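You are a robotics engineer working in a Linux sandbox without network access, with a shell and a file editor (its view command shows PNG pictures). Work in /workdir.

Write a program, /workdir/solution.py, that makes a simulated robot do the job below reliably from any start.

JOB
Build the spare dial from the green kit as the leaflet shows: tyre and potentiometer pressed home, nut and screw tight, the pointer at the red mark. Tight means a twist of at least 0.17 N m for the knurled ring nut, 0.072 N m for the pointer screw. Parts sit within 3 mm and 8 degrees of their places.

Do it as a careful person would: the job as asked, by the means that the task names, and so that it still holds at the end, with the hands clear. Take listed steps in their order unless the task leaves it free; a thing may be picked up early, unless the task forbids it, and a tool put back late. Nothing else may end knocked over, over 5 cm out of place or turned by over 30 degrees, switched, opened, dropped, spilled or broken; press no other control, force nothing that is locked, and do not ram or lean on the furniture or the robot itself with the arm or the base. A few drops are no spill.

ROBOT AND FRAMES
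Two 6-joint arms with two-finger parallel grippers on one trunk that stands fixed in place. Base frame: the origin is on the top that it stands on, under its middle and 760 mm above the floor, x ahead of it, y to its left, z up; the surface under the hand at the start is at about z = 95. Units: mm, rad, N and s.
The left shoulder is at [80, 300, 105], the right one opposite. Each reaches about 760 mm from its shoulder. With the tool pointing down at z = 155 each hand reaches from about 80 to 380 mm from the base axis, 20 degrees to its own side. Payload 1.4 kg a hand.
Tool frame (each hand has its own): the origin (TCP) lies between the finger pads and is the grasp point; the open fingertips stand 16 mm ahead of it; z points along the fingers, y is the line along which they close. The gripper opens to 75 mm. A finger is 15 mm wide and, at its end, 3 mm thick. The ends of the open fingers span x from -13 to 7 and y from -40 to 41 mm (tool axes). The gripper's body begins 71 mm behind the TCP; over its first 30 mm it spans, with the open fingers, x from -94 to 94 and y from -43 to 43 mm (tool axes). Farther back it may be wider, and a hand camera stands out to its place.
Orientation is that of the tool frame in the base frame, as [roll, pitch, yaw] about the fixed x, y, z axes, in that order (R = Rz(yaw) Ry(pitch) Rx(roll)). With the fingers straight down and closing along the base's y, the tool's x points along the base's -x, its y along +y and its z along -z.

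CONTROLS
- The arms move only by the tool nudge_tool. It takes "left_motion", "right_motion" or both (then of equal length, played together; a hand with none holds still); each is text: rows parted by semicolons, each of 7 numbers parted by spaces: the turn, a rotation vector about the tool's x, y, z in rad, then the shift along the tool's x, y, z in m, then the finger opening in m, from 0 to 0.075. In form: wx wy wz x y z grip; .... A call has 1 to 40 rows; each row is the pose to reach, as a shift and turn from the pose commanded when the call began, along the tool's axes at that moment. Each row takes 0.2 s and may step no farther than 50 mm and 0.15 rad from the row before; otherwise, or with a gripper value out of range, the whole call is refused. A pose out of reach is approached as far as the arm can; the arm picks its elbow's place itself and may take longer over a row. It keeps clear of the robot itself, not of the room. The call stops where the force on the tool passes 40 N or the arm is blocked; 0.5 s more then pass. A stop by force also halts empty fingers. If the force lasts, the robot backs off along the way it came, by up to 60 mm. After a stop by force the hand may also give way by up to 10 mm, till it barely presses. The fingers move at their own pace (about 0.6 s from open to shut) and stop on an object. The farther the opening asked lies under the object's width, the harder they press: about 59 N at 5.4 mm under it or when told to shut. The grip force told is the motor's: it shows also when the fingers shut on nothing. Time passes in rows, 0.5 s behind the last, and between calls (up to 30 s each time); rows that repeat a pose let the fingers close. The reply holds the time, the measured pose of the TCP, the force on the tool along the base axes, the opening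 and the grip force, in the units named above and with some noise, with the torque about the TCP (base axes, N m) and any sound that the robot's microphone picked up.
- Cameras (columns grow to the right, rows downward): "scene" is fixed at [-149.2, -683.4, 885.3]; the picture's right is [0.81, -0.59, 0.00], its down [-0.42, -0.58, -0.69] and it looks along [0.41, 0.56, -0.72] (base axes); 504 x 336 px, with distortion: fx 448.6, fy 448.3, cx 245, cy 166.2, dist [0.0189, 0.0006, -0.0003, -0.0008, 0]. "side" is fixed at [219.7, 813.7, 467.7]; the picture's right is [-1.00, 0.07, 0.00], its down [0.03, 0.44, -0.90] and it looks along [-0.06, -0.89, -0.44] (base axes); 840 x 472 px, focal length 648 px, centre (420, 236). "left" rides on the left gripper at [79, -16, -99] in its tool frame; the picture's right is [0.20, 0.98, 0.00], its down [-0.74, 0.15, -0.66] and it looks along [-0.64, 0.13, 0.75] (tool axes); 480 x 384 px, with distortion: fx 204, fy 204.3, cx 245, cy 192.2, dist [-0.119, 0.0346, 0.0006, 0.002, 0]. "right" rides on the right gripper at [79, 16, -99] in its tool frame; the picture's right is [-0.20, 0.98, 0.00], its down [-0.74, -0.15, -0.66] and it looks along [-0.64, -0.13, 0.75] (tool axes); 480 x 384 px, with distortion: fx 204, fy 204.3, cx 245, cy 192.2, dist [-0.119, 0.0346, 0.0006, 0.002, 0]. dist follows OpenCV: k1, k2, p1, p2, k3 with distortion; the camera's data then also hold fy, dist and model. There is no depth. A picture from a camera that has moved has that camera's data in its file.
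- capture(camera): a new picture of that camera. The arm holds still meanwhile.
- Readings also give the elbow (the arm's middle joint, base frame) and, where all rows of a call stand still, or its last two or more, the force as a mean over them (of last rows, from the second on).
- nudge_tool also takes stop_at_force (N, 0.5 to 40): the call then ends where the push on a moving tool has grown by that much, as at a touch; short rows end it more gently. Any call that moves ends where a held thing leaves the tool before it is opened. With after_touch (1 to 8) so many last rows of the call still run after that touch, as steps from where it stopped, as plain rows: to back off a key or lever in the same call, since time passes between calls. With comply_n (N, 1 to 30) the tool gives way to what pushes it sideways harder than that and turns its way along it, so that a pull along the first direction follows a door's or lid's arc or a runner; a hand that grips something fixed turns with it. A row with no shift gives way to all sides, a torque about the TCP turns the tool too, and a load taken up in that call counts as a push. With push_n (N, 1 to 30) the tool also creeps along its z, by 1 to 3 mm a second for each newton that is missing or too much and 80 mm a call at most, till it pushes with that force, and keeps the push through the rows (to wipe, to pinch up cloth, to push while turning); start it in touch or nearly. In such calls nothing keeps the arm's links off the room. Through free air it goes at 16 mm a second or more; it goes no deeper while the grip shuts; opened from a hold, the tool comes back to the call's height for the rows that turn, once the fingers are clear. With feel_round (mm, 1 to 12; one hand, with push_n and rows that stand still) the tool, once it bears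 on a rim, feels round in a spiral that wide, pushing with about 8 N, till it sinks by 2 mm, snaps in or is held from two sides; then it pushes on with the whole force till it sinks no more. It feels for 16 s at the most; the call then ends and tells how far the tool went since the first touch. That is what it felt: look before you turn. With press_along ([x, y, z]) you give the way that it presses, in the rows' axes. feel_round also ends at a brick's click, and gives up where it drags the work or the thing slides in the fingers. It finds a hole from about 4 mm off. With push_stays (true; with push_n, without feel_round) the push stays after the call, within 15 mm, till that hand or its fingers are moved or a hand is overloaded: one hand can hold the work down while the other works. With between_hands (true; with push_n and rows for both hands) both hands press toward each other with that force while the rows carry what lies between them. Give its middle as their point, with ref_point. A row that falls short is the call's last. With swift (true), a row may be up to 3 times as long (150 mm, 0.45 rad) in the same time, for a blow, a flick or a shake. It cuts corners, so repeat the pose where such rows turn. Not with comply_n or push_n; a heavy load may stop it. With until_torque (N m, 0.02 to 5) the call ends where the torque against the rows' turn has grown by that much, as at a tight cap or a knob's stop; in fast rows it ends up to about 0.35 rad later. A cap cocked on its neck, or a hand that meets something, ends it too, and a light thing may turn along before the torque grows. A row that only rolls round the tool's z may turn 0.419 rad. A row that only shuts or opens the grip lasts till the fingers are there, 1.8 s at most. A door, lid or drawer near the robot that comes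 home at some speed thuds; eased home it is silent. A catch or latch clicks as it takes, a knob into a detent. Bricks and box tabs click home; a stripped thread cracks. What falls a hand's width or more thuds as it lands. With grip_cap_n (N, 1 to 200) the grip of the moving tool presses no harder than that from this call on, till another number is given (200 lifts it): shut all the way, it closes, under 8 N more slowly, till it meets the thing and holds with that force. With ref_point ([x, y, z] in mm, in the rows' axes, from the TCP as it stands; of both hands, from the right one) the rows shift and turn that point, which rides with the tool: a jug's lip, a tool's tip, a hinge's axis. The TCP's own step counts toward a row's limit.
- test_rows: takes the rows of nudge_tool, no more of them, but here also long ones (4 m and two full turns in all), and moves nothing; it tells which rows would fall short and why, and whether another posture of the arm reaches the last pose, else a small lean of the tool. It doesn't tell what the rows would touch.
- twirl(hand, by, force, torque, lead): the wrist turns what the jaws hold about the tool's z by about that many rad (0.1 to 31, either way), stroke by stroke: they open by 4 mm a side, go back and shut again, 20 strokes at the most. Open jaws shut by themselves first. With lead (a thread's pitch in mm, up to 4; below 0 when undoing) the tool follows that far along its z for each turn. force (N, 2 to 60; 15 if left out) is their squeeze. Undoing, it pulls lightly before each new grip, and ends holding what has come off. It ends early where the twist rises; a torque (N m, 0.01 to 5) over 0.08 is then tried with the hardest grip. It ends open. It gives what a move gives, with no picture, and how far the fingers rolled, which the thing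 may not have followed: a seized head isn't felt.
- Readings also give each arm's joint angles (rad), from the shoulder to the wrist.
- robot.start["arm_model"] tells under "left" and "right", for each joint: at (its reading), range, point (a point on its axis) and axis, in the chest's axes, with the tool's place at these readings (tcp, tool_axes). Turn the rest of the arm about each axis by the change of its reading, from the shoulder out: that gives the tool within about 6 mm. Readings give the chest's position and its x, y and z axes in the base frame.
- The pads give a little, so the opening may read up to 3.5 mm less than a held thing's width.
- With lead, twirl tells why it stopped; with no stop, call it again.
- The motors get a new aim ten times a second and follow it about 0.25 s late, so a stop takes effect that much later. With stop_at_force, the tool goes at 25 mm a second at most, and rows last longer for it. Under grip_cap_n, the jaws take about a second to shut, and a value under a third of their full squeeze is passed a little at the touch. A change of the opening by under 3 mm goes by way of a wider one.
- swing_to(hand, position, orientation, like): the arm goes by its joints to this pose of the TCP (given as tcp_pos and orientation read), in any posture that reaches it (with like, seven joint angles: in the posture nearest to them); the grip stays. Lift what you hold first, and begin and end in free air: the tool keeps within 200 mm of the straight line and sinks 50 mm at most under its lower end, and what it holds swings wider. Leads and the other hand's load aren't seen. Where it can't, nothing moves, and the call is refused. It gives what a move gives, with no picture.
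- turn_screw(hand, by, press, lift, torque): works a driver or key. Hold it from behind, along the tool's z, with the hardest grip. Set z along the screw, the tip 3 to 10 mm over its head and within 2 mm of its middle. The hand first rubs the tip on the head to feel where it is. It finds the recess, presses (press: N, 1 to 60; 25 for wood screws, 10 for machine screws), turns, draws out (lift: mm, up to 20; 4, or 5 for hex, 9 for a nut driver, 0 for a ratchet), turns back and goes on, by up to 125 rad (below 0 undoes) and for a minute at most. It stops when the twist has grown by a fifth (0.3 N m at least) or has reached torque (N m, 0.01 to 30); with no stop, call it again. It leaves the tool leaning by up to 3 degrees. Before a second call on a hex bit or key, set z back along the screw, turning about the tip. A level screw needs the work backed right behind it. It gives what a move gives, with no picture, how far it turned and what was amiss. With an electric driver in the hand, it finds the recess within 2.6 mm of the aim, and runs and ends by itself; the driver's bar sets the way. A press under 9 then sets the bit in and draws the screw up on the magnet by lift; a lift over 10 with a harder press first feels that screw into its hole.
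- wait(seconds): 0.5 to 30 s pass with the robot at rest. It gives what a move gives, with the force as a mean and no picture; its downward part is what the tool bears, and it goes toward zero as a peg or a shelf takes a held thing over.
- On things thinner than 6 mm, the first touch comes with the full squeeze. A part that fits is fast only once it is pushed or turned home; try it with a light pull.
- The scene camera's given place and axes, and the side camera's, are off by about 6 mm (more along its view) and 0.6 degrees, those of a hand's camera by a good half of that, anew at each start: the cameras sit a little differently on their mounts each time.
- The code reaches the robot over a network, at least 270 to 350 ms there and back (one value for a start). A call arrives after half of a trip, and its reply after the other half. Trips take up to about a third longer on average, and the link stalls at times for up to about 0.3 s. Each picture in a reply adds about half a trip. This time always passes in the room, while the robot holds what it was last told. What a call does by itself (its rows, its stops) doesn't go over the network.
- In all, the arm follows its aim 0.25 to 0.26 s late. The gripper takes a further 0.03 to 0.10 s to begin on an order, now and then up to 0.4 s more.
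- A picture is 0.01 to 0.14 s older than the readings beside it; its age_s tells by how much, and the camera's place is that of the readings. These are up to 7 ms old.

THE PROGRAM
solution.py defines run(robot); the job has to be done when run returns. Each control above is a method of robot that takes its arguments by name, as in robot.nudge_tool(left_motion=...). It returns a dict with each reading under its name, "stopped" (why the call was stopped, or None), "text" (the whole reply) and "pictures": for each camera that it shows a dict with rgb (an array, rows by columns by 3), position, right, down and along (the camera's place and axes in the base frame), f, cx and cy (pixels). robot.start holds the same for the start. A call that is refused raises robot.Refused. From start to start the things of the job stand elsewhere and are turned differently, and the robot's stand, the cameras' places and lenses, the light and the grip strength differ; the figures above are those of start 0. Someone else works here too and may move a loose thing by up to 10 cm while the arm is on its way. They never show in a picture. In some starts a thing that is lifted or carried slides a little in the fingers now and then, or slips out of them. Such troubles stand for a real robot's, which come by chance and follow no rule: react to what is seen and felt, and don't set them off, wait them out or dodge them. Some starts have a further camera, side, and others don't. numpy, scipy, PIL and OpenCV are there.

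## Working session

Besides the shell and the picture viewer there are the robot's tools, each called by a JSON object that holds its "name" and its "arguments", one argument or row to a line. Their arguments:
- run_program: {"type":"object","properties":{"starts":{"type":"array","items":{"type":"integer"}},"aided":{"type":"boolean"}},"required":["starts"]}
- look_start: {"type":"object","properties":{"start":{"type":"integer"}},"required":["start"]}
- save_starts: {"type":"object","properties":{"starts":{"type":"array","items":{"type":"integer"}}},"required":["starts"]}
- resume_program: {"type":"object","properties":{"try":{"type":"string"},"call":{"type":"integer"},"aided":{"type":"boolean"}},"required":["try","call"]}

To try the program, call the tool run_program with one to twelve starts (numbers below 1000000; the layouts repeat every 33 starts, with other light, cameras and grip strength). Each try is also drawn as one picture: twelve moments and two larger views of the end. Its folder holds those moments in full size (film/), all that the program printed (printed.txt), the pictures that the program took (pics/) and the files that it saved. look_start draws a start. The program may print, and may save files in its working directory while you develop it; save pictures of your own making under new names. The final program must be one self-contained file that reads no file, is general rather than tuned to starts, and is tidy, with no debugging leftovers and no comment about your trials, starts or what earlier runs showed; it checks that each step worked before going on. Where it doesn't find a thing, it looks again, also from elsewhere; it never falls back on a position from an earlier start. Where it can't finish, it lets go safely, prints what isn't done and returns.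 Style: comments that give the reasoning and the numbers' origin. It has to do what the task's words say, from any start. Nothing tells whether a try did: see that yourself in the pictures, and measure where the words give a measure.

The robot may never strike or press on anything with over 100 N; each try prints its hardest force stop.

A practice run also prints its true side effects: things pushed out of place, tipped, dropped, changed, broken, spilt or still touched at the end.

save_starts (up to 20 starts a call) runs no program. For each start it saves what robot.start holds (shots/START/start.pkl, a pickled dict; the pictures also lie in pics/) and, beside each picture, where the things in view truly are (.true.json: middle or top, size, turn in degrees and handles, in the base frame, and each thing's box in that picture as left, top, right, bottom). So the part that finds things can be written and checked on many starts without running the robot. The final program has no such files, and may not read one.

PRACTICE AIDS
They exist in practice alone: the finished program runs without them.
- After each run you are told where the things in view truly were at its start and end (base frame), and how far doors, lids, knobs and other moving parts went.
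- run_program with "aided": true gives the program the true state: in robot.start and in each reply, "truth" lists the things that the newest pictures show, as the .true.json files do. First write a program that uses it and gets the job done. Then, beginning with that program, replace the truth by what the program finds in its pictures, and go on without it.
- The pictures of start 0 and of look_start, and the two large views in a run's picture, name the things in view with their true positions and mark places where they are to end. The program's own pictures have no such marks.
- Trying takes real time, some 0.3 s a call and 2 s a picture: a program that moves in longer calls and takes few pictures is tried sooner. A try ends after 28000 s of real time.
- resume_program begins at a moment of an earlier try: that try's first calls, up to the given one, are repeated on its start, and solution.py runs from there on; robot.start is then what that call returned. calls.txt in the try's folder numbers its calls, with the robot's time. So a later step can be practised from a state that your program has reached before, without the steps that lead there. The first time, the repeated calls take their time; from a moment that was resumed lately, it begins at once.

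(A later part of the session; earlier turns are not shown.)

```bash
cd /workdir; cat src/i_job.py
```

```text
# ---------------------------------------------------------------------------- the job

NUT_SEAT = 54       # the nut's underside once it is down on the washer
SWING = 1.7         # rad either way of a stroke; the wrist's roll ends at 2.06


class Job(Handler):
    """The leaflet's steps."""

    def heard(self, sound):
        """Whether this was the last sound of a catch: it snaps as it takes, and pops if it lets go."""
        return self.sounds[-1:] == [sound]

    def press(self, hand, T):
        """Pushes on from the tool pose T until a catch snaps. Tells whether one did.

        The catches take with up to 18 N, for which the soft arm must aim far beyond them."""
        for force in (18, 18, 29, 29):
            if not self.heard('snap') and not hand.go(shifted(T, -55 * EZ), speed=5, stop_at_force=force):
                hand.go(hand.tool)          # the rows ran out first, and the push would stay
        return self.heard('snap')

    def keep_home(self, potentiometer):
        """Work on its shaft may pull the potentiometer out of its catch. Then the shut fingers
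        push it in again by the top of the dial."""
        hand = self.nearer_first(np.zeros(2))[0]
        if potentiometer in self.parts or not self.heard('pop') or hand.held:
            return
        top = max(solid.z1 for solid in self.dial.solids) + TIP
        over = lambda z: pointing_down((*self.dial.T[:2, 3], top + z), hand.bearing(np.zeros(2)))
        self.make_way(hand)
        self.travel(hand, over(20))
        self.look(hand)
        hand.grip(0)
        hand.settle(over(6))
        if not self.press(hand, over(0)):
            print('Not done: a catch has popped open and does not snap again.')
            self.sounds.clear()
        hand.back_off(30 * EZ)

    def mount(self, part):
        """Takes the part, puts it in its place on the dial and sees that it sits there."""
        hand, goal = self.bring(part)
        turn = yaw_of(inv(self.dial.T) @ goal)
        at = lambda z: self.dial.T @ upright((0, 0, z), turn)
        self.align(hand, at, part.entry + 3)
        if part.snaps:
            self.sounds.clear()
        # The washer tilts between the pads and binds on the bush, but slides on once it is let go.
        self.feed(hand, at, part.home, {'washer': 9.5, 'screw': 4}.get(part.name, 3))
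        if part.name == 'nut' and hand.load[2, 3] < NUT_SEAT + 3:
            self.turn_over(hand)
            raise Trouble('the nut slid past its thread, and has been turned over')
        if part.snaps and not self.press(hand, at(part.home) @ inv(hand.hold)):
            raise Trouble(f'the {part.name} does not snap home')
        self.let_go(hand)
        if part.snaps and self.heard('pop'):
            part.T = at(part.home + 1)
            raise Trouble(f'the {part.name} has come out of its catch again')
        self.check_seat(hand, part, at(part.home))
        self.parts.remove(part)
        self.dial.solids += [solid.raised(part.home) for solid in part.solids]

    def turn_over(self, holder):
        """The nut's faces look alike, but its thread takes from one only, and a fall may flip it.

        A hand can lean 40 degrees either way, across its arm, so it takes two swings: the first
        stands the nut on its rim, the second lays it on its other face."""
        nut = holder.held

        def leaning(spot, heading, pitch, height):      # with the pads' lower corner on the nut
            return pointing_down(spot + height * EZ, heading, pitch * DEG) @ pose((4.5, 0, 3 - TIP))

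        def ease(hand, *place):
            return min(self.rate(hand, leaning(*place, pitch, height), 25 * EZ, nut.opening)
                       for pitch, height in ((-40, 6), (40, 13)))

        holder.back_off(35 * EZ)
        places = [(hand, spot, hand.bearing(spot) + turn * DEG)
                  for spot in self.free_spots(nut, holder, 1, 200) if spot[0] < 20
                  for hand in self.hands for turn in (-85, -75, -65, 65, 75, 85)]
        rated = sorted(((ease(*place), *place) for place in places), key=lambda place: -place[0])
        for marks, hand, spot, heading in rated[:30]:
            put, goal = self.best_goal(holder, upright(spot))
            if marks * put > 0:
                break
        else:
            raise Trouble('there is no room to turn the nut over')
        self.put_down(holder, goal)
        self.make_way(hand)
        self.travel(hand, leaning(spot, heading, -40, 28), nut.opening)
        if nut.T is not None and self.confirm(nut, self.look(hand)):
            spot = nut.T[:3, 3]
        nut.lose()
        for height in (4.6, 10):
            hand.settle(leaning(spot, heading, -40, height + 8), 1.2)
            hand.settle(leaning(spot, heading, -40, height))
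            hand.grip(0)
            for pitch in (-40, 0, 40):
                hand.go(leaning(spot, heading, pitch, 24))
            hand.go(leaning(spot, heading, 40, -2), speed=2, stop_at_force=3)
            hand.grip(nut.opening)
            hand.go(leaning(spot, heading, 0, 20))
        hand.back_off(25 * EZ)

    def heights_seen(self, view, part, goal):
        """The best matches, as refit gives them, of the part at the pose goal and well above it."""
        def best(rises):
            return max((refit([view], part, shifted(goal, rise * EZ), self.backdrop(part), 0.7)
                        for rise in rises), key=lambda match: match[0])
        return best((-1.5, 0, 1.5)), best(np.arange(6, part.entry - part.home + 6, 2.5))

    def check_seat(self, hand, part, goal):
        """Sees that the part sits at the pose goal; in doubt from two more sides.

        In its place a part matches by 0.65 to 0.9, and 6 mm off by 0.35 to 0.6."""
        above, views, matches = hand.tool, [], []
        for turn in (0, 50, -50):
            other = pointing_down(above[:3, 3], hand.bearing(above[:3, 3]) + turn * DEG)
            view = self.look_from(hand, other) if turn else self.look(hand)
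            if view is not None and view.located:
                views.append(view)
                matches.append(self.heights_seen(view, part, goal))
                (home, _), (high, _) = matches[-1]
                if home > max(0.52, high - 0.03):
                    return
        home, high = np.mean([[quality for quality, _ in pair] for pair in matches] or [(1, 0)], 0)
        if high > max(0.52, home + 0.1):
            part.T = max((pair[1] for pair in matches), key=lambda match: match[0])[1]
            raise Trouble(f'the {part.name} sits too high')
        if home < 0.4:
            raise Trouble(f'the {part.name} is not in its place')

    def sweep(self, hand, middle, end, step, opening, **options):
        """Sets the fingers to opening and turns the tool about the dial's axis to middle + end."""
        begin = wrap(heading_of(hand.tool) - middle)
        turns = np.linspace(begin, end, int(abs(end - begin) / step) + 2)[1:]
        qs = [hand.reading_for(self.on_nut(middle + turn)) for turn in turns]
        if any(q is None for q in qs):
            raise Trouble(f'the {hand.side} hand cannot turn the nut')
        aims = [hand.aim] * 3 + [hand.chain.forward(q)[0] for q in qs + qs[-1:]]
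        return hand.send(aims, [opening] * len(aims), swift=step > 0.1, **options)

    def on_nut(self, heading):
        """With the tips 3 mm over the washer, the pads meet the nut all the way down its thread."""
        return pointing_down((*self.dial.T[:2, 3], NUT_SEAT + 3 + TIP), heading)

    def reach_nut(self, hand, heading):
        hand.settle(shifted(self.on_nut(heading), 22 * EZ), 1.2)
        if hand.go(self.on_nut(heading), speed=5, stop_at_force=8):
            raise Trouble('the fingers have met something on the way to the nut')
        hand.settle(self.on_nut(heading), 1.2)

    def run_nut_down(self, hand, nut):
        """Stroke by stroke with a light grip, then tight with the full one. 0.32 N m is nearly twice
        what is asked, since the joints' friction is in the reading."""
        middle = hand.bearing(np.zeros(2))
        self.reach_nut(hand, middle)
        for _ in range(26):             # the thread takes about 13 strokes
            self.sweep(hand, middle, SWING, 0.35, 34)
            hand.trim()                 # the arm sinks as it turns, and must not brush the scale
            self.see_dial(self.look(hand))
            seated = self.sweep(hand, middle, -SWING, 0.25, nut.width - 1.2, until_torque=0.12)
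            if self.heard('pop'):
                raise Trouble('the potentiometer has come out of its catch')
            if seated:
                self.sweep(hand, middle, 1.0, 0.35, 34)
                hand.settle(self.on_nut(middle + 1.0))
                hand.grip(0)
                if self.sweep(hand, middle, 0, 0.04, 0, until_torque=0.32):
                    break
        else:
            raise Trouble('the nut does not get tight')
        hand.grip(nut.opening)
        hand.back_off(35 * EZ)

    def scale_turn(self, view):
        """How far the scale's red mark is turned from its place, to 1 degree; 0 if it is not seen."""
        scale = self.named['scale']
        over = Part('over', [s for s in self.dial.solids if s.z1 > NUT_SEAT], T=self.dial.T)
        T, votes = turned_by_red([view], scale, self.home_of(scale), [over])
        turn = wrap(yaw_of(T) - yaw_of(self.dial.T))
        return turn if view.located and votes > 0.3 and abs(turn) < 15 * DEG else 0.0

    def turn_scale(self, hand, by):
        """The tight nut clamps the scale, so it is slackened by a quarter turn first."""
        scale, middle = self.named['scale'], hand.bearing(np.zeros(2))
        self.reach_nut(hand, middle - 0.8)
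        hand.grip(0)
        self.sweep(hand, middle, 0.8, 0.1, 0)
        hand.grip(scale.opening)
        hand.settle(pointing_down(apply(self.home_of(scale), (0, 0, scale.tips + TIP)), middle + 0.8))
        hand.grip(scale.width - 1.2)
        hand.go(moved(hand.tool, np.r_[0, 0, 0, by * EZ]), until_torque=0.15)
        hand.grip(scale.opening)
        hand.back_off(35 * EZ)

    def tighten_nut(self, nut):
        """The scale has 8 degrees of play on its key; it must not be clamped at the end of that."""
        def ease(hand):
            return min(self.rate(hand, self.on_nut(hand.bearing(np.zeros(2)) + turn), 30 * EZ,
                                 nut.opening, [self.dial]) for turn in (-SWING, 0, SWING))
        hand = max(self.nearer_first(np.zeros(2)), key=ease)
        self.make_way(hand)
        self.travel(hand, shifted(self.on_nut(hand.bearing(np.zeros(2))), 30 * EZ), nut.opening)
        self.see_dial(self.look(hand))
        for rounds_left in (2, 1, 0):
            self.run_nut_down(hand, nut)
            view = self.look(hand)
            turn = self.scale_turn(view)
            if abs(turn) < 4 * DEG or not rounds_left:
                break
            self.turn_scale(hand, -0.7 * turn)      # the slackening nut drags it along too
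        self.dial.solids.pop()
        seated = self.heights_seen(view, nut, self.dial.T @ upright((0, 0, NUT_SEAT)))
        self.dial.solids.append(nut.solids[0].raised(NUT_SEAT))
        if seated[0][0] < seated[1][0] - 0.1:
            raise Trouble('the nut has jammed above the washer')

    def on_screw(self, hand, height, turn):
        """The tool pose that has the bit's tip on the screw's axis; turn counts from mid range."""
        T = pointing_down(0, hand.bearing(np.zeros(2)) + turn)
        return shifted(T, apply(self.dial.T, (0, 0, height)) - apply(T, hand.hold[:3, 3]))

    def turn_bit(self, hand, height, end, step=0.35, **options):
        """Takes the bit to this height and turns it to end. Tells whether the call was stopped."""
        begin = self.bit_turn(hand)
        turns = np.linspace(begin, end, int(abs(end - begin) / step) + 2)
        qs = [hand.reading_for(hand.eased(self.on_screw(hand, height, turn))) for turn in turns]
        if any(q is None for q in qs):
            raise Trouble(f'the {hand.side} hand cannot turn the screw')
        aims = [hand.chain.forward(q)[0] for q in qs]
        way = between(hand.aim, aims[0])
        aims = [moved(hand.aim, way * k) for k in (1 / 3, 2 / 3, 1)] + aims
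        if options:     # the arm's friction turns round on the way down, and would pass for a twist
            hand.send(aims[:3])
            aims = aims[3:]
        return hand.send(aims, swift=step > 0.14, **options)

    def bit_turn(self, hand):
        return wrap(heading_of(hand.tool) - hand.bearing(np.zeros(2)))

    def tighten_screw(self, driver):
        """Half a turn a stroke, each aimed anew from a picture, until the twist holds twice over.

        An aim 16 mm under the recess presses with 9 N. Once the head is down, the twist grows by
        0.004 N m a degree; 0.15 N m is twice what is asked and half of what the thread bears."""
        hand = self.bring(driver)[0]
        self.make_way(hand)
        self.travel(hand, self.on_screw(hand, driver.entry + 10, SWING))
        recess = driver.entry - 2
        for stroke in range(24):        # the thread takes about 13 strokes
            for within in (1.0, 0.6)[stroke > 0:]:
                self.see_dial(self.look(hand))
                hand.settle(self.on_screw(hand, recess + 6, SWING), within, point=hand.hold[:3, 3])
            if not holds_straight(hand):
                raise Trouble('the screwdriver has slid in the fingers')
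            tight = (self.turn_bit(hand, recess - 16, -SWING, 0.12, until_torque=0.13)
                     and self.turn_bit(hand, recess - 16, max(self.bit_turn(hand) - 0.6, -SWING - 0.2),
                                       0.03, until_torque=0.15)
                     and hand.load[2, 3] < driver.home + 2.5)
            if tight:       # straight out and well clear: a twisted bit sticks in the recess
                return hand.back_off(22 * EZ)
            recess = max(hand.load[2, 3], driver.home - 1)
            self.turn_bit(hand, recess + 9, SWING)
            hand.trim()
        raise Trouble('the screw does not get tight')

    def put_back(self, driver):
        """Stands the driver in its holder: as it stood, unless it has had to be picked off the bench."""
        for _ in range(4):
            if driver.T is not None and driver.kept_at(driver.T):
                return
            hand = self.holder(driver)
            if hand is None:
                self.find(driver)
                if not driver.kept_at(driver.T):
                    self.stand_up(self.take(driver))
                continue
            goal = upright(driver.stand, yaw_of(driver.first))
            if holds_straight(hand) and self.rate_put(hand, driver, hand.hold, goal) > 0:
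                self.put_down(hand, goal)
            else:
                self.stand_up(hand)
        raise Trouble('the screwdriver does not stay in its holder')

    def recover(self, part):
        """Draws the hands up out of whatever they are at. A loose part is to be looked for anew, and
        one that has failed in its grip to be taken anew, unless it is hard to pick up or put down."""
        self.view = None
        if part in self.parts and part.T is not None and not part.kept_at(part.T) and norm(part.T[:2, 3]) > 5:
            part.lose()
        for hand in self.hands:
            if hand.tool[2, 3] < 125:
                if not hand.held and hand.opening < hand.width - 1:     # shut on something fixed
                    hand.grip(min(hand.width + 12, OPEN))
                hand.back_off(-20 * hand.tool[:3, 2])
        if self.holder(part) and not (part.bare or part.sunk):
            self.stand_up(self.holder(part))
        self.keep_home(self.named['potentiometer'])

    def persist(self, step, part, tries=8):
        """Tries a step until it works."""
        for tries_left in reversed(range(tries)):
            try:
                return step(part)
            except SETBACKS as trouble:
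                print(f'{trouble}; {tries_left} tries left')
                if not tries_left:
                    raise
            try:
                self.recover(part)
            except SETBACKS as trouble:
                print(trouble)

    def unload(self, hand):
        """Puts down what the hand still holds: in a good place, or else on whatever is under it."""
        try:
            if hand.held:
                self.stand_up(hand)
        except Trouble as trouble:
            print(trouble)
        if hand.held:
            height = apply(hand.load, hand.held.hull)[:, 2].min()
            hand.go(shifted(hand.tool, -(height + 8) * EZ), speed=5, stop_at_force=5)
            self.let_go(hand)

    def rest(self):
        """Leaves both hands empty and out of the way."""
        for action, hand in product((self.unload, self.park), sorted(self.hands, key=lambda h: not h.held)):
            try:
                self.persist(action, hand, tries=2)
            except SETBACKS:
                print(f'the {hand.side} hand stays where it is')

    def steps(self):
        tyre, potentiometer, scale, washer, nut, pointer, screw, driver = self.named.values()
        return [('press the tyre home', self.mount, tyre),
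                ('press the potentiometer home', self.mount, potentiometer),
                ('put the scale on', self.mount, scale), ('put the washer on', self.mount, washer),
                ('put the nut on', self.mount, nut), ('tighten the nut', self.tighten_nut, nut),
                ('put the pointer on', self.mount, pointer), ('put the screw in', self.mount, screw),
                ('tighten the screw', self.tighten_screw, driver),
                ('put the screwdriver back', self.put_back, driver)]
```

```bash
cd /workdir; cat src/a_core.py src/c_arm.py
```

```text
"""Builds the spare dial from the green kit.

The leaflet's order: tyre and potentiometer pressed home on the foot, then scale, washer, ring nut
(tightened by hand), pointer, and its screw (tightened with the kit's driver).

The parts have half a millimetre of play, while the arms' readings are off by millimetres and by
degrees. So the kit's board serves as the ruler: every hand-camera picture is fitted to its edges
and print, and each arm learns from that where its tool truly is. The parts are found by fitting
their shapes to the same pictures, and each is seen again just before it is taken and just after it
is let go. Touch does the rest. A step that fails raises Trouble, and is begun anew by looking.

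Lengths are in mm and angles in rad; poses are 4 x 4 matrices.
"""

import copy
import re
from dataclasses import dataclass
from itertools import product

import cv2
import numpy as np
from scipy.spatial.transform import Rotation

DEG = np.pi / 180
EX, EY, EZ = np.eye(3)


class Trouble(Exception):
    """A step that cannot be finished as things stand."""


# A fit that has nothing to go on ends in a numerical error; that too calls for a new look.
SETBACKS = (Trouble, np.linalg.LinAlgError, cv2.error)


# ---------------------------------------------------------------------------- geometry

def pose(p=(0, 0, 0), R=None):
    T = np.eye(4)
    T[:3, 3] = p
    if R is not None:
        T[:3, :3] = R
    return T


def inv(T):
    return pose(-T[:3, :3].T @ T[:3, 3], T[:3, :3].T)


def rot(v):
    return cv2.Rodrigues(np.asarray(v, float))[0]


def turn_of(R):
    return Rotation.from_matrix(R).as_rotvec()


def apply(T, P):
    return np.asarray(P, float) @ T[:3, :3].T + T[:3, 3]


def moved(T, x):
    """T shifted by x[:3] and turned about its own origin by x[3:], both in the outer frame."""
    return pose(T[:3, 3] + x[:3], rot(x[3:6]) @ T[:3, :3])


def shifted(T, d):
    return pose(T[:3, 3] + d, T[:3, :3])


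def between(A, B):
    """The x for which moved(A, x) is B."""
    return np.r_[B[:3, 3] - A[:3, 3], turn_of(B[:3, :3] @ A[:3, :3].T)]


def upright(p, yaw=0.0):
    return pose(p, rot(EZ * yaw))


def pointing_down(p, yaw=0.0, pitch=0.0):
    """A tool pose. Its camera looks toward the heading yaw; pitch tips the fingers that way."""
    return pose(p, rot(EZ * yaw) @ rot(-EY * pitch) @ np.diag([-1.0, 1, -1]))


def level(heading):
    return np.stack([np.cos(heading), np.sin(heading), 0 * heading], -1)


def yaw_of(T):
    return np.arctan2(T[1, 0] - T[0, 1], T[0, 0] + T[1, 1])


def heading_of(tool):
    return np.arctan2(-tool[0, 1], tool[1, 1])


def tilt_of(T):
    return np.arccos(np.clip(T[2, 2], -1, 1))


def wrap(a, period=2 * np.pi):
    return (a + period / 2) % period - period / 2


def norm(v):
    return np.linalg.norm(v, axis=-1)


def spread(shift, turn):
    """A pose's covariance from its deviations in mm and in degrees."""
    return np.diag(np.r_[np.ones(3) * shift, np.ones(3) * turn * DEG] ** 2)


# ---------------------------------------------------------------------------- pictures

class View:
    """A picture with its lens. T is the camera's pose, at first as the robot tells it."""

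    def __init__(self, picture):
        self.rgb = np.ascontiguousarray(picture['rgb'])
        self.img = cv2.GaussianBlur(self.rgb.astype(np.float32), (0, 0), 0.5)
        self.size = np.array(self.rgb.shape[1::-1])
        axes = np.array([picture['right'], picture['down'], picture['along']], float).T
        self.T = pose(picture['position'], Rotation.from_matrix(axes).as_matrix())
        self.f = np.array([picture['f'], picture.get('fy', picture['f'])], float)
        self.centre = np.array([picture['cx'], picture['cy']]) - 0.5
        self.dist = np.array(picture.get('dist', np.zeros(5)), float)
        self.hidden = np.zeros(self.rgb.shape[:2], np.uint8)   # pixels that show the gripper

    def project(self, P, T=None):
        T = self.T if T is None else T
        X = (np.asarray(P, float) - T[:3, 3]) @ T[:3, :3]
        depth = np.maximum(X[..., 2], 0.4 * norm(X[..., :2]) + 1e-6)   # behind: far off the picture
        x, y = X[..., 0] / depth, X[..., 1] / depth
        k1, k2, p1, p2, k3 = self.dist
        r2 = x * x + y * y
        k = 1 + r2 * (k1 + r2 * (k2 + r2 * k3))
        u = x * k + 2 * p1 * x * y + p2 * (r2 + 2 * x * x)
        v = y * k + p1 * (r2 + 2 * y * y) + 2 * p2 * x * y
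        return np.stack([u, v], -1) * self.f + self.centre

    def on_plane(self, uv, z):
        """Where the rays of these pixels meet the level plane at height z."""
        n = (np.asarray(uv, float) - self.centre) / self.f
        m = cv2.undistortPointsIter(n.reshape(-1, 1, 2), np.eye(3), self.dist, None, None,
                                    (cv2.TERM_CRITERIA_COUNT, 30, 0)).reshape(n.shape)
        ray = np.concatenate([m, np.ones(m.shape[:-1] + (1,))], -1) @ self.T[:3, :3].T
        return self.T[:3, 3] + ray * (z - self.T[2, 3]) / np.minimum(ray[..., 2:], -1e-6)

    def shows(self, uv, margin=3):
        inside = ((uv >= margin) & (uv <= self.size - 1 - margin)).all(-1)
        at = np.clip(np.round(uv), 0, self.size - 1).astype(int)
        return inside & (self.hidden[at[..., 1], at[..., 0]] == 0)

    def colours(self, uv, img=None):
        img = self.img if img is None else img
        flat = np.asarray(uv, np.float32).reshape(len(uv), -1, 2)
        out = cv2.remap(img, flat[..., 0], flat[..., 1], cv2.INTER_LINEAR,
                        borderMode=cv2.BORDER_REPLICATE)
        return out.reshape(np.shape(uv)[:-1] + img.shape[2:])


def greenness(c):
    """0.15 to 0.3 on the board in any light, about 0 on everything that touches it."""
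    return (c[..., 1] - c[..., 0]) / (c[..., 1] + c[..., 0] + 10)


def across(view, P, D, T=None):
    """The pixels of edge points P with tangents D, and their normals (to the right as seen)."""
    uv = view.project(P, T)
    t = view.project(P + 0.2 * D, T) - uv
    t /= norm(t)[:, None] + 1e-9
    return uv, np.stack([-t[:, 1], t[:, 0]], 1)


def find_edges(view, uv, n, reach, test=None):
    """Each pixel's offset along n to the best step of colour within reach, and that step's strength.

    test(before, behind) may rule steps out by the colours on their two sides."""
    s = np.arange(-reach - 2, reach + 2.01, 0.25)
    side = np.array([-1.0, 0, 1])[:, None] * np.stack([-n[:, 1], n[:, 0]], 1)[:, None, None]
    profile = view.colours(uv[:, None, None] + s[:, None, None] * n[:, None, None] + side).mean(2)
    step = norm(profile[:, 11:-5] - profile[:, 5:-11])             # over 1.5 px, the lens's blur
    before, behind, s = profile[:, :-16], profile[:, 16:], s[8:-8]
    strength = step / (norm(before + behind) / 2 + 25)
    good = strength > 0.035                                        # the grain gives up to 0.03
    good[:, [0, -1]] = False
    good[:, 1:-1] &= (step[:, 1:-1] >= step[:, :-2]) & (step[:, 1:-1] > step[:, 2:])
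    if test is not None:
        good &= test(before, behind)
    score = good * np.minimum(strength, 0.2) * np.exp(-0.5 * (s / (0.7 * reach)) ** 2)
    i, k = np.arange(len(uv)), np.clip(score.argmax(1), 1, len(s) - 2)
    a, b, c = step[i, k - 1], step[i, k], step[i, k + 1]
    offset = s[k] + 0.25 * np.clip(0.5 * (a - c) / np.minimum(a - 2 * b + c, -1e-6), -1, 1)
    return offset, strength[i, k] * good[i, k]


def fit_pose(prior, cov, measure, reaches, start=None):
    """The pose that agrees best with a prior and with marks found in pictures.

    measure(T, reach) gives a function of the pose that tells each mark's error in px, and the
    marks' deviations. Returns the pose, the information from the marks alone and their errors."""
    T = prior if start is None else start
    stiffness = np.linalg.inv(cov)
    probes = np.diag([0.05, 0.05, 0.05, 5e-4, 5e-4, 5e-4])
    for reach in reaches:
        errors, sigma = measure(T, reach)
        for _ in range(4):
            e = errors(T)
            J = np.stack([(errors(moved(T, d)) - e) / d.sum() for d in probes], 1)
            weight = 1 / (1 + (e / max(0.4, reach / 5)) ** 2) / (sigma * max(1, reach / 3)) ** 2
            info = J.T @ (J * weight[:, None])
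            T = moved(T, np.linalg.solve(info + stiffness,
                                         stiffness @ between(T, prior) - J.T @ (weight * e)))
    return T, info, errors(T)


def line(a, b, step=2.5, trim=1.0):
    """Points and tangents along a straight edge, without its very ends."""
    a, b = np.array(a, float), np.array(b, float)
    length = norm(b - a)
    along = np.linspace(trim, length - trim, max(2, int((length - 2 * trim) / step) + 1))
    return a + along[:, None] * (b - a) / length, np.tile((b - a) / length, (len(along), 1))


def joined(pieces):
    return [np.concatenate(column) for column in zip(*pieces)]


# ---------------------------------------------------------------------------- the arms

JOINTS = [0, 1, 3, 4, 5, 6]     # the readings list a seventh joint, which does not move
OPEN = 75.0
TIP = 16.5                      # the fingertips ahead of the TCP: 16 as told, and the pads' skin
WRIST = (-44.0, 0.0, -165.0)    # where the last two axes meet, in the tool's frame


# A finger's corners in the tool's frame, y counted outward from half the opening; fitted to its
# outline at several openings. The pad is a blade, 15 mm wide at the tip, that widens toward -x.
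FINGER = np.array([(7.26, -0.42, 15.46), (7.09, 2.77, 15.46), (7.03, 7.52, -10.9),
                   (6.95, 23.93, -50.0), (8.49, 2.91, -45.0), (-7.26, -0.05, 14.91),
                   (-45.61, 1.79, -30.0), (8.0, 27.0, -62.0), (8.0, 0.0, -62.0), (-80.0, 0.0, -70.0)])


def finger(sign, width):
    return (FINGER + (0, width / 2, 0)) * (1, sign, 1)


def finger_edges(width, eye):
    """The fingers' outlines as seen from eye, with the finger on the left of each piece."""
    pieces = []
    for sign in (-1, 1):
        corners, facing = finger(sign, width), width / 2 - sign * eye[1]
        rims = [(6, 5), (5, 0)] if facing > 8 else [(4, 0)] if facing < -5 else []
        for a, b in [(1, 2), (2, 3)] + rims:
            pieces.append(line(*corners[[a, b][::-sign]], 3, 3))
    return joined(pieces)


def hide(view, points, T=None, margin=2):
    """Marks the pixels that a convex thing with these corners covers."""
    hull = cv2.convexHull(np.round(view.project(points, T)).astype(np.int32))
    cv2.fillConvexPoly(view.hidden, hull, 1)
    cv2.polylines(view.hidden, [hull], True, 1, 2 * margin + 1)


class Chain:
    """An arm's kinematics in the base frame, as the robot tells them."""

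    def __init__(self, start, side):
        model = start['arm_model'][side]
        chest = pose(start['chest position'], np.array(start['chest axes']).T)
        self.zero = np.array(model['at'])[JOINTS]
        self.limits = np.array(model['range'])[JOINTS]
        self.points = apply(chest, np.array(model['point'])[JOINTS])
        axes = np.array(model['axis'])[JOINTS] @ chest[:3, :3].T
        self.axes = axes / norm(axes)[:, None]
        axes = Rotation.from_matrix(np.array(model['tool_axes']).T).as_matrix()
        self.tool = chest @ pose(model['tcp'], axes)

    def forward(self, q):
        """The tool's pose, and a point on each joint's axis and that axis."""
        R, p, points, axes = np.eye(3), np.zeros(3), np.empty((6, 3)), np.empty((6, 3))
        for i, angle in enumerate(q - self.zero):
            points[i], axes[i] = R @ self.points[i] + p, R @ self.axes[i]
            R = R @ rot(self.axes[i] * angle)
            p = points[i] - R @ self.points[i]
        return pose(p, R) @ self.tool, points, axes

    def inverse(self, T, q):
        """The joint angles for the tool pose T that lie next to q, or None."""
        q = np.array(q, float)
        scale = np.array([1, 1, 1, 200, 200, 200.0])     # weighs a rad like the wrist's length
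        for _ in range(25):
            at, points, axes = self.forward(q)
            error = between(at, T) * scale
            if norm(error) < 0.02:
                return q
            J = np.hstack([np.cross(axes, at[:3, 3] - points), axes]).T * scale[:, None]
            step = np.linalg.solve(J.T @ J + 4 * np.eye(6), J.T @ error)
            q += step * min(1, 0.5 / np.abs(step).max())
        return None

    def guess(self, T):
        """Joint angles with the elbow up, and the waist and roll about right for the pose T."""
        x, y, _ = apply(T, WRIST) - self.points[0]
        bearing = np.arctan2(y, x)
        roll = wrap(bearing - heading_of(T)) * np.sign(self.axes[5] @ self.tool[:3, 2])
        return np.array([bearing * np.sign(self.axes[0, 2]), 0.5, 1.6, 1.2, np.pi / 2, roll])

    def leeway(self, q):
        return np.minimum(q - self.limits[:, 0], self.limits[:, 1] - q).min()


class Hand:
    """One arm. It learns from every picture of the board where its tool truly is.

    A Kalman filter holds what parts the readings from the truth: the kit's place as this arm
    meets it, each joint's offset, the sag of the three joints that carry weight, the camera's
    seat, and a remainder (play in the joints) that fades as the arm moves on."""

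    BASE, OFFSET, SAG, SEAT, REST = (slice(0, 6), slice(6, 12), slice(12, 15), slice(15, 21),
                                     slice(21, 27))
    REST_SPREAD = spread(1.0, 0.2)

    def __init__(self, robot, side, kit, sounds):
        self.robot, self.side, self.sounds = robot, side, sounds
        self.chain = Chain(robot.start, side)
        self.base = inv(kit)
        self.state = np.zeros(27)
        self.cov = np.diag(np.r_[[25, 25, 10], np.array([0.4, 0.4, 3]) * DEG,
                                 np.array([1.5, 2, 2, 3, 2.5, 2]) * DEG,
                                 np.array([0.5, 0.5, 1]) * DEG,
                                 np.full(3, 3.5), np.full(3, 0.35 * DEG), np.ones(6)] ** 2)
        self.cov[self.REST, self.REST] = self.REST_SPREAD
        self.shoulder = apply(self.base, self.chain.points[0])
        self.held, self.hold = None, None       # the part in the fingers, and its pose in the tool's frame
        self.q, self.seatings, self.sightings = None, 0, 0
        self.note(robot.start)
        self.aim = self.read
        self.opening = self.width
        self.lens = inv(self.read) @ View(robot.start['pictures'][side]).T

    # -- where the hand is

    def note(self, reply):
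        """Takes in a reply's readings."""
        get = lambda name: reply[f'{self.side}_{name}']
        self.reply, self.width, self.squeeze = reply, get('width'), get('grip_force')
        self.sounds += re.findall('snap|pop', reply.get('heard') or '')
        self.read = pose(get('tcp_pos'), Rotation.from_euler('xyz', get('orientation')).as_matrix())
        coarse = np.array(get('joint angles'))[JOINTS]
        q = self.chain.inverse(self.read, coarse)
        q = coarse if q is None else q
        if self.q is not None:
            kept = np.exp(-np.abs(q - self.q).sum() / 0.8)
            self.state[self.REST] *= kept
            self.cov[self.REST] *= kept
            self.cov[:, self.REST] *= kept
            self.cov[self.REST, self.REST] += (1 - kept ** 2) * self.REST_SPREAD
        self.q = q

    def true_pose(self, q, state=None):
        """The tool's pose in the kit's frame when the joints read q."""
        x = self.state if state is None else state
        T, points, axes = self.chain.forward(q)
        # The weight's lever about the shoulder, elbow and wrist, less its usual size.
        lever = np.cross(T[:3, 3] - 90 * T[:3, 2] - 40 * T[:3, 0] - points[1:4], -EZ)
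        load = ((lever * axes[1:4]).sum(1) - (300, 250, 0)) / 150
        q = q + x[self.OFFSET] + np.r_[0, x[self.SAG] * load, 0, 0]
        T = moved(np.eye(4), x[self.BASE]) @ self.base @ self.chain.forward(q)[0]
        return moved(T, x[self.REST])

    def camera_seat(self, state=None):
        return moved(self.lens, (self.state if state is None else state)[self.SEAT])

    @property
    def tool(self):
        return self.true_pose(self.q)

    @property
    def load(self):
        """The pose of the part that the hand holds."""
        return self.tool @ self.hold

    def bearing(self, p):
        """The heading from the shoulder to p; with it the wrist's roll is in mid range."""
        return np.arctan2(p[1] - self.shoulder[1], p[0] - self.shoulder[0])

    def reading_for(self, T, q=None):
        """The joint readings near q at which the tool truly has the pose T; None if out of reach."""
        q = self.chain.guess(inv(self.base) @ T) if q is None else q
        for _ in range(5):
            error = inv(self.true_pose(q)) @ T
            if norm(error[:3, 3]) < 0.05 and norm(turn_of(error[:3, :3])) < 3e-4:
                break
            q = self.chain.inverse(self.chain.forward(q)[0] @ error, q)
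            if q is None:
                return None
        return q if self.chain.leeway(q) > 0 else None

    def eased(self, T):
        """T, leaning outward about the load or the fingertips if the wrist's pitch would end."""
        tip = apply(T, self.hold[:3, 3] if self.held else TIP * EZ)
        axis = np.cross(level(self.bearing(tip)), EZ)
        for lean in (0, 1, 2, 3.5, 5, 7, 10):
            R = rot(axis * lean * DEG)
            other = pose(tip - R @ tip, R) @ T
            q = self.reading_for(other)
            if q is not None and self.chain.leeway(q) > 0.015:
                return other
        return T

    def expect(self, model):
        """A pose that model(state) gives, its slopes by the state, and its covariance."""
        T = model(self.state)
        slopes = np.stack([between(T, model(self.state + d)) for d in np.eye(27) * 1e-4], 1) * 1e4
        return T, slopes, slopes @ self.cov @ slopes.T

    def learn(self, model, found, info):
        """Updates the state with a pose that was fitted under the prior from expect(model)."""
        T, slopes, cov = self.expect(model)
        gain = self.cov @ slopes.T @ np.linalg.inv(cov)
        for _ in range(3):
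            self.state = self.state + gain @ between(model(self.state), found)
        left = np.linalg.inv(np.linalg.inv(cov) + info)
        self.cov = self.cov - gain @ (cov - left) @ gain.T
        self.cov = (self.cov + self.cov.T) / 2

    def camera(self, state):
        return self.true_pose(self.q, state) @ self.camera_seat(state)

    def find_fingers(self, view):
        """Learns the camera's seat from the outlines of the fingers, which must be empty."""
        T, _, cov = self.expect(self.camera_seat)
        P, D = finger_edges(self.width, self.lens[:3, 3])

        def measure(T, reach):
            uv, n = across(view, P, D, T)
            offset, strength = find_edges(view, uv, n, reach, lambda a, b: (
                (greenness(b) - greenness(a) > 0.06) | (b.sum(-1) > 1.4 * a.sum(-1))))
            k, uv = strength > 0, uv + offset[:, None] * n
            return lambda T: ((view.project(P[k], T) - uv[k]) * n[k]).sum(1), np.full(k.sum(), 0.5)

        unsure = np.trace(cov[:3, :3]) > 2 ** 2
        found, info, errors = fit_pose(T, cov, measure, (16, 10, 6, 3, 2) if unsure else (3, 2))
        if (np.abs(errors) < 0.5).sum() > 0.6 * len(P):
            self.learn(self.camera_seat, found, info)
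            self.seatings += 1

    def hide_gripper(self, view):
        seat, margin = self.camera_seat(), 2 if self.seatings else 12
        for sign in (-1, 1):
            corners = finger(sign, self.width)
            hide(view, corners[[0, 1, 2, 4, 5, 6]], seat, margin)
            hide(view, corners[[2, 3, 4, 6, 7, 8, 9]], seat, margin)
        hide(view, [(x, y, z) for x in (-94, -5) for y in (-62, 62) for z in (-62, -130)], seat, margin)

    def locate(self, view):
        """Finds the camera's pose from the board in its picture; tells whether that worked."""
        T, _, cov = self.expect(self.camera)
        found, count = None, 0
        if np.trace(cov[:3, :3]) < 8 ** 2:
            found, info, count = fit_board(view, T, cov, (6, 3, 2))
        if count < 60:
            # Far from sure: begin also where the green as a whole puts the board.
            view.T = T
            kit = find_board([view], 150)
            for start in [T] + ([] if kit is None else [inv(kit) @ T]):
                wide = fit_board(view, T, cov, (22, 15, 10, 6, 3, 2), start)
                if wide[2] > count + 10:
                    found, info, count = wide
        error = np.zeros(6) if found is None else between(T, found)
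        view.located = count >= 40 and error @ np.linalg.solve(cov, error) < 100
        if view.located:
            self.learn(self.camera, found, info)
            self.sightings += 1
        view.T, view.tool = self.camera(self.state), self.tool
        return view.located

    def doubt(self):
        """The board lies loose on the bench, and may have been pushed."""
        self.cov[self.BASE, self.BASE] += spread((12, 12, 1), (0.1, 0.1, 2))

    def look(self):
        view = View(self.robot.capture(camera=self.side)['pictures'][self.side])
        if self.seatings < 4 and self.held is None and self.width > 30:
            self.find_fingers(view)
        self.hide_gripper(view)
        if self.held:
            view.T = self.camera_seat()
            self.hold = see_hold(view, self.held, self.hold)
            hide(view, apply(self.hold, self.held.hull))
        self.locate(view)
        return view

    # -- moving

    def send(self, aims, openings=None, **options):
        """Plays poses given in the readings' terms, a row each. Tells whether the call was stopped."""
        openings = [self.opening] * len(aims) if openings is None else openings
        rows = []
        for T, opening in zip(aims, openings):
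            step = inv(self.aim) @ T
            numbers = np.r_[turn_of(step[:3, :3]), step[:3, 3] / 1000, np.clip(opening, 0, OPEN) / 1000]
            rows.append(' '.join(f'{v:.6f}' for v in numbers))
        try:
            reply = self.robot.nudge_tool(**{f'{self.side}_motion': '; '.join(rows)}, **options)
        except self.robot.Refused as refusal:
            raise Trouble(f'a move was refused: {refusal}') from refusal
        self.note(reply)
        self.aim, self.opening = aims[-1], openings[-1]
        if reply['stopped'] or 'out of reach' in reply['text']:
            self.aim = self.read        # the robot has changed its command to about this
        self.check_load()
        return bool(reply['stopped'])

    def check_load(self):
        """Fingers that have shut far under the width of their load have lost it."""
        if self.held and self.width < 0.6 * self.held.width:
            part, self.held = self.held, None
            part.last = upright((*self.load[:2, 3], BOARD_TOP))
            raise Trouble(f'the {part.name} has slipped out of the fingers')

    def trim(self):
        """Takes most of the lag after a free move as lasting; the rest is the friction's chance."""
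        self.aim = moved(self.aim, 0.6 * between(self.aim, self.read))

    def go(self, T, speed=30.0, **options):
        """Straight to the true pose T, by speed mm a row. Tells whether the call was stopped."""
        q = self.reading_for(T, self.q)
        if q is None:
            raise Trouble(f'the {self.side} hand cannot reach a place')
        way = between(self.aim, self.chain.forward(q)[0])
        count = min(40, int(max(norm(way[:3]) / speed, norm(way[3:]) / 0.13)) + 1)
        stopped = self.send([moved(self.aim, way * k / count) for k in range(1, count + 1)], **options)
        if 'stop_at_force' not in options:      # a lag from touching something is not to last
            self.trim()
        return stopped

    def settle(self, T, within=0.8, tries=4, point=(0, 0, 14)):
        """Goes to T until the given point of the tool is within so many mm of its place."""
        T = self.eased(T)
        for _ in range(tries):
            error = apply(self.tool, point) - apply(T, point)
            if norm(error * (1, 1, 0.7)) < within and norm(between(self.tool, T)[3:]) < max(within, 1) * DEG:
                break
            self.go(T, speed=12)

    def grip(self, opening, **options):
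        self.send([self.aim], [opening], **options)

    def back_off(self, way):
        """Straight along the vector way, for as much of it as the arm's range allows."""
        for share in (1, 0.85, 0.7, 0.4):
            T = self.eased(shifted(self.tool, share * way))
            if self.reading_for(T, self.q) is not None:
                self.settle(T, 3)
                break
        if (self.tool[:3, 3] - T[:3, 3]) @ way < -8 * norm(way):
            raise Trouble(f'the {self.side} hand does not come free')

    def circle(self):
        """From a touch, slides the load round in a widening spiral so that it can drop into a hole.

        The arm gives 1 mm for 0.7 N. Pressed on by just 2 N the load follows about 2.5 mm behind
        the aim, so this covers 2 mm round, in turns as far apart as the parts have play."""
        down = self.read[:3, :3] @ -self.tool[2, :3]
        a, b = np.linalg.svd(down[None])[2][1:]
        turns = np.arange(36) * 2 * np.pi / 9
        radii = np.linspace(1.5, 4.5, len(turns))
        ways = [r * (np.cos(t) * a + np.sin(t) * b) for r, t in zip(radii, turns)] + [0, 0]
        self.send([shifted(self.aim, way + 3 * down) for way in ways])
```

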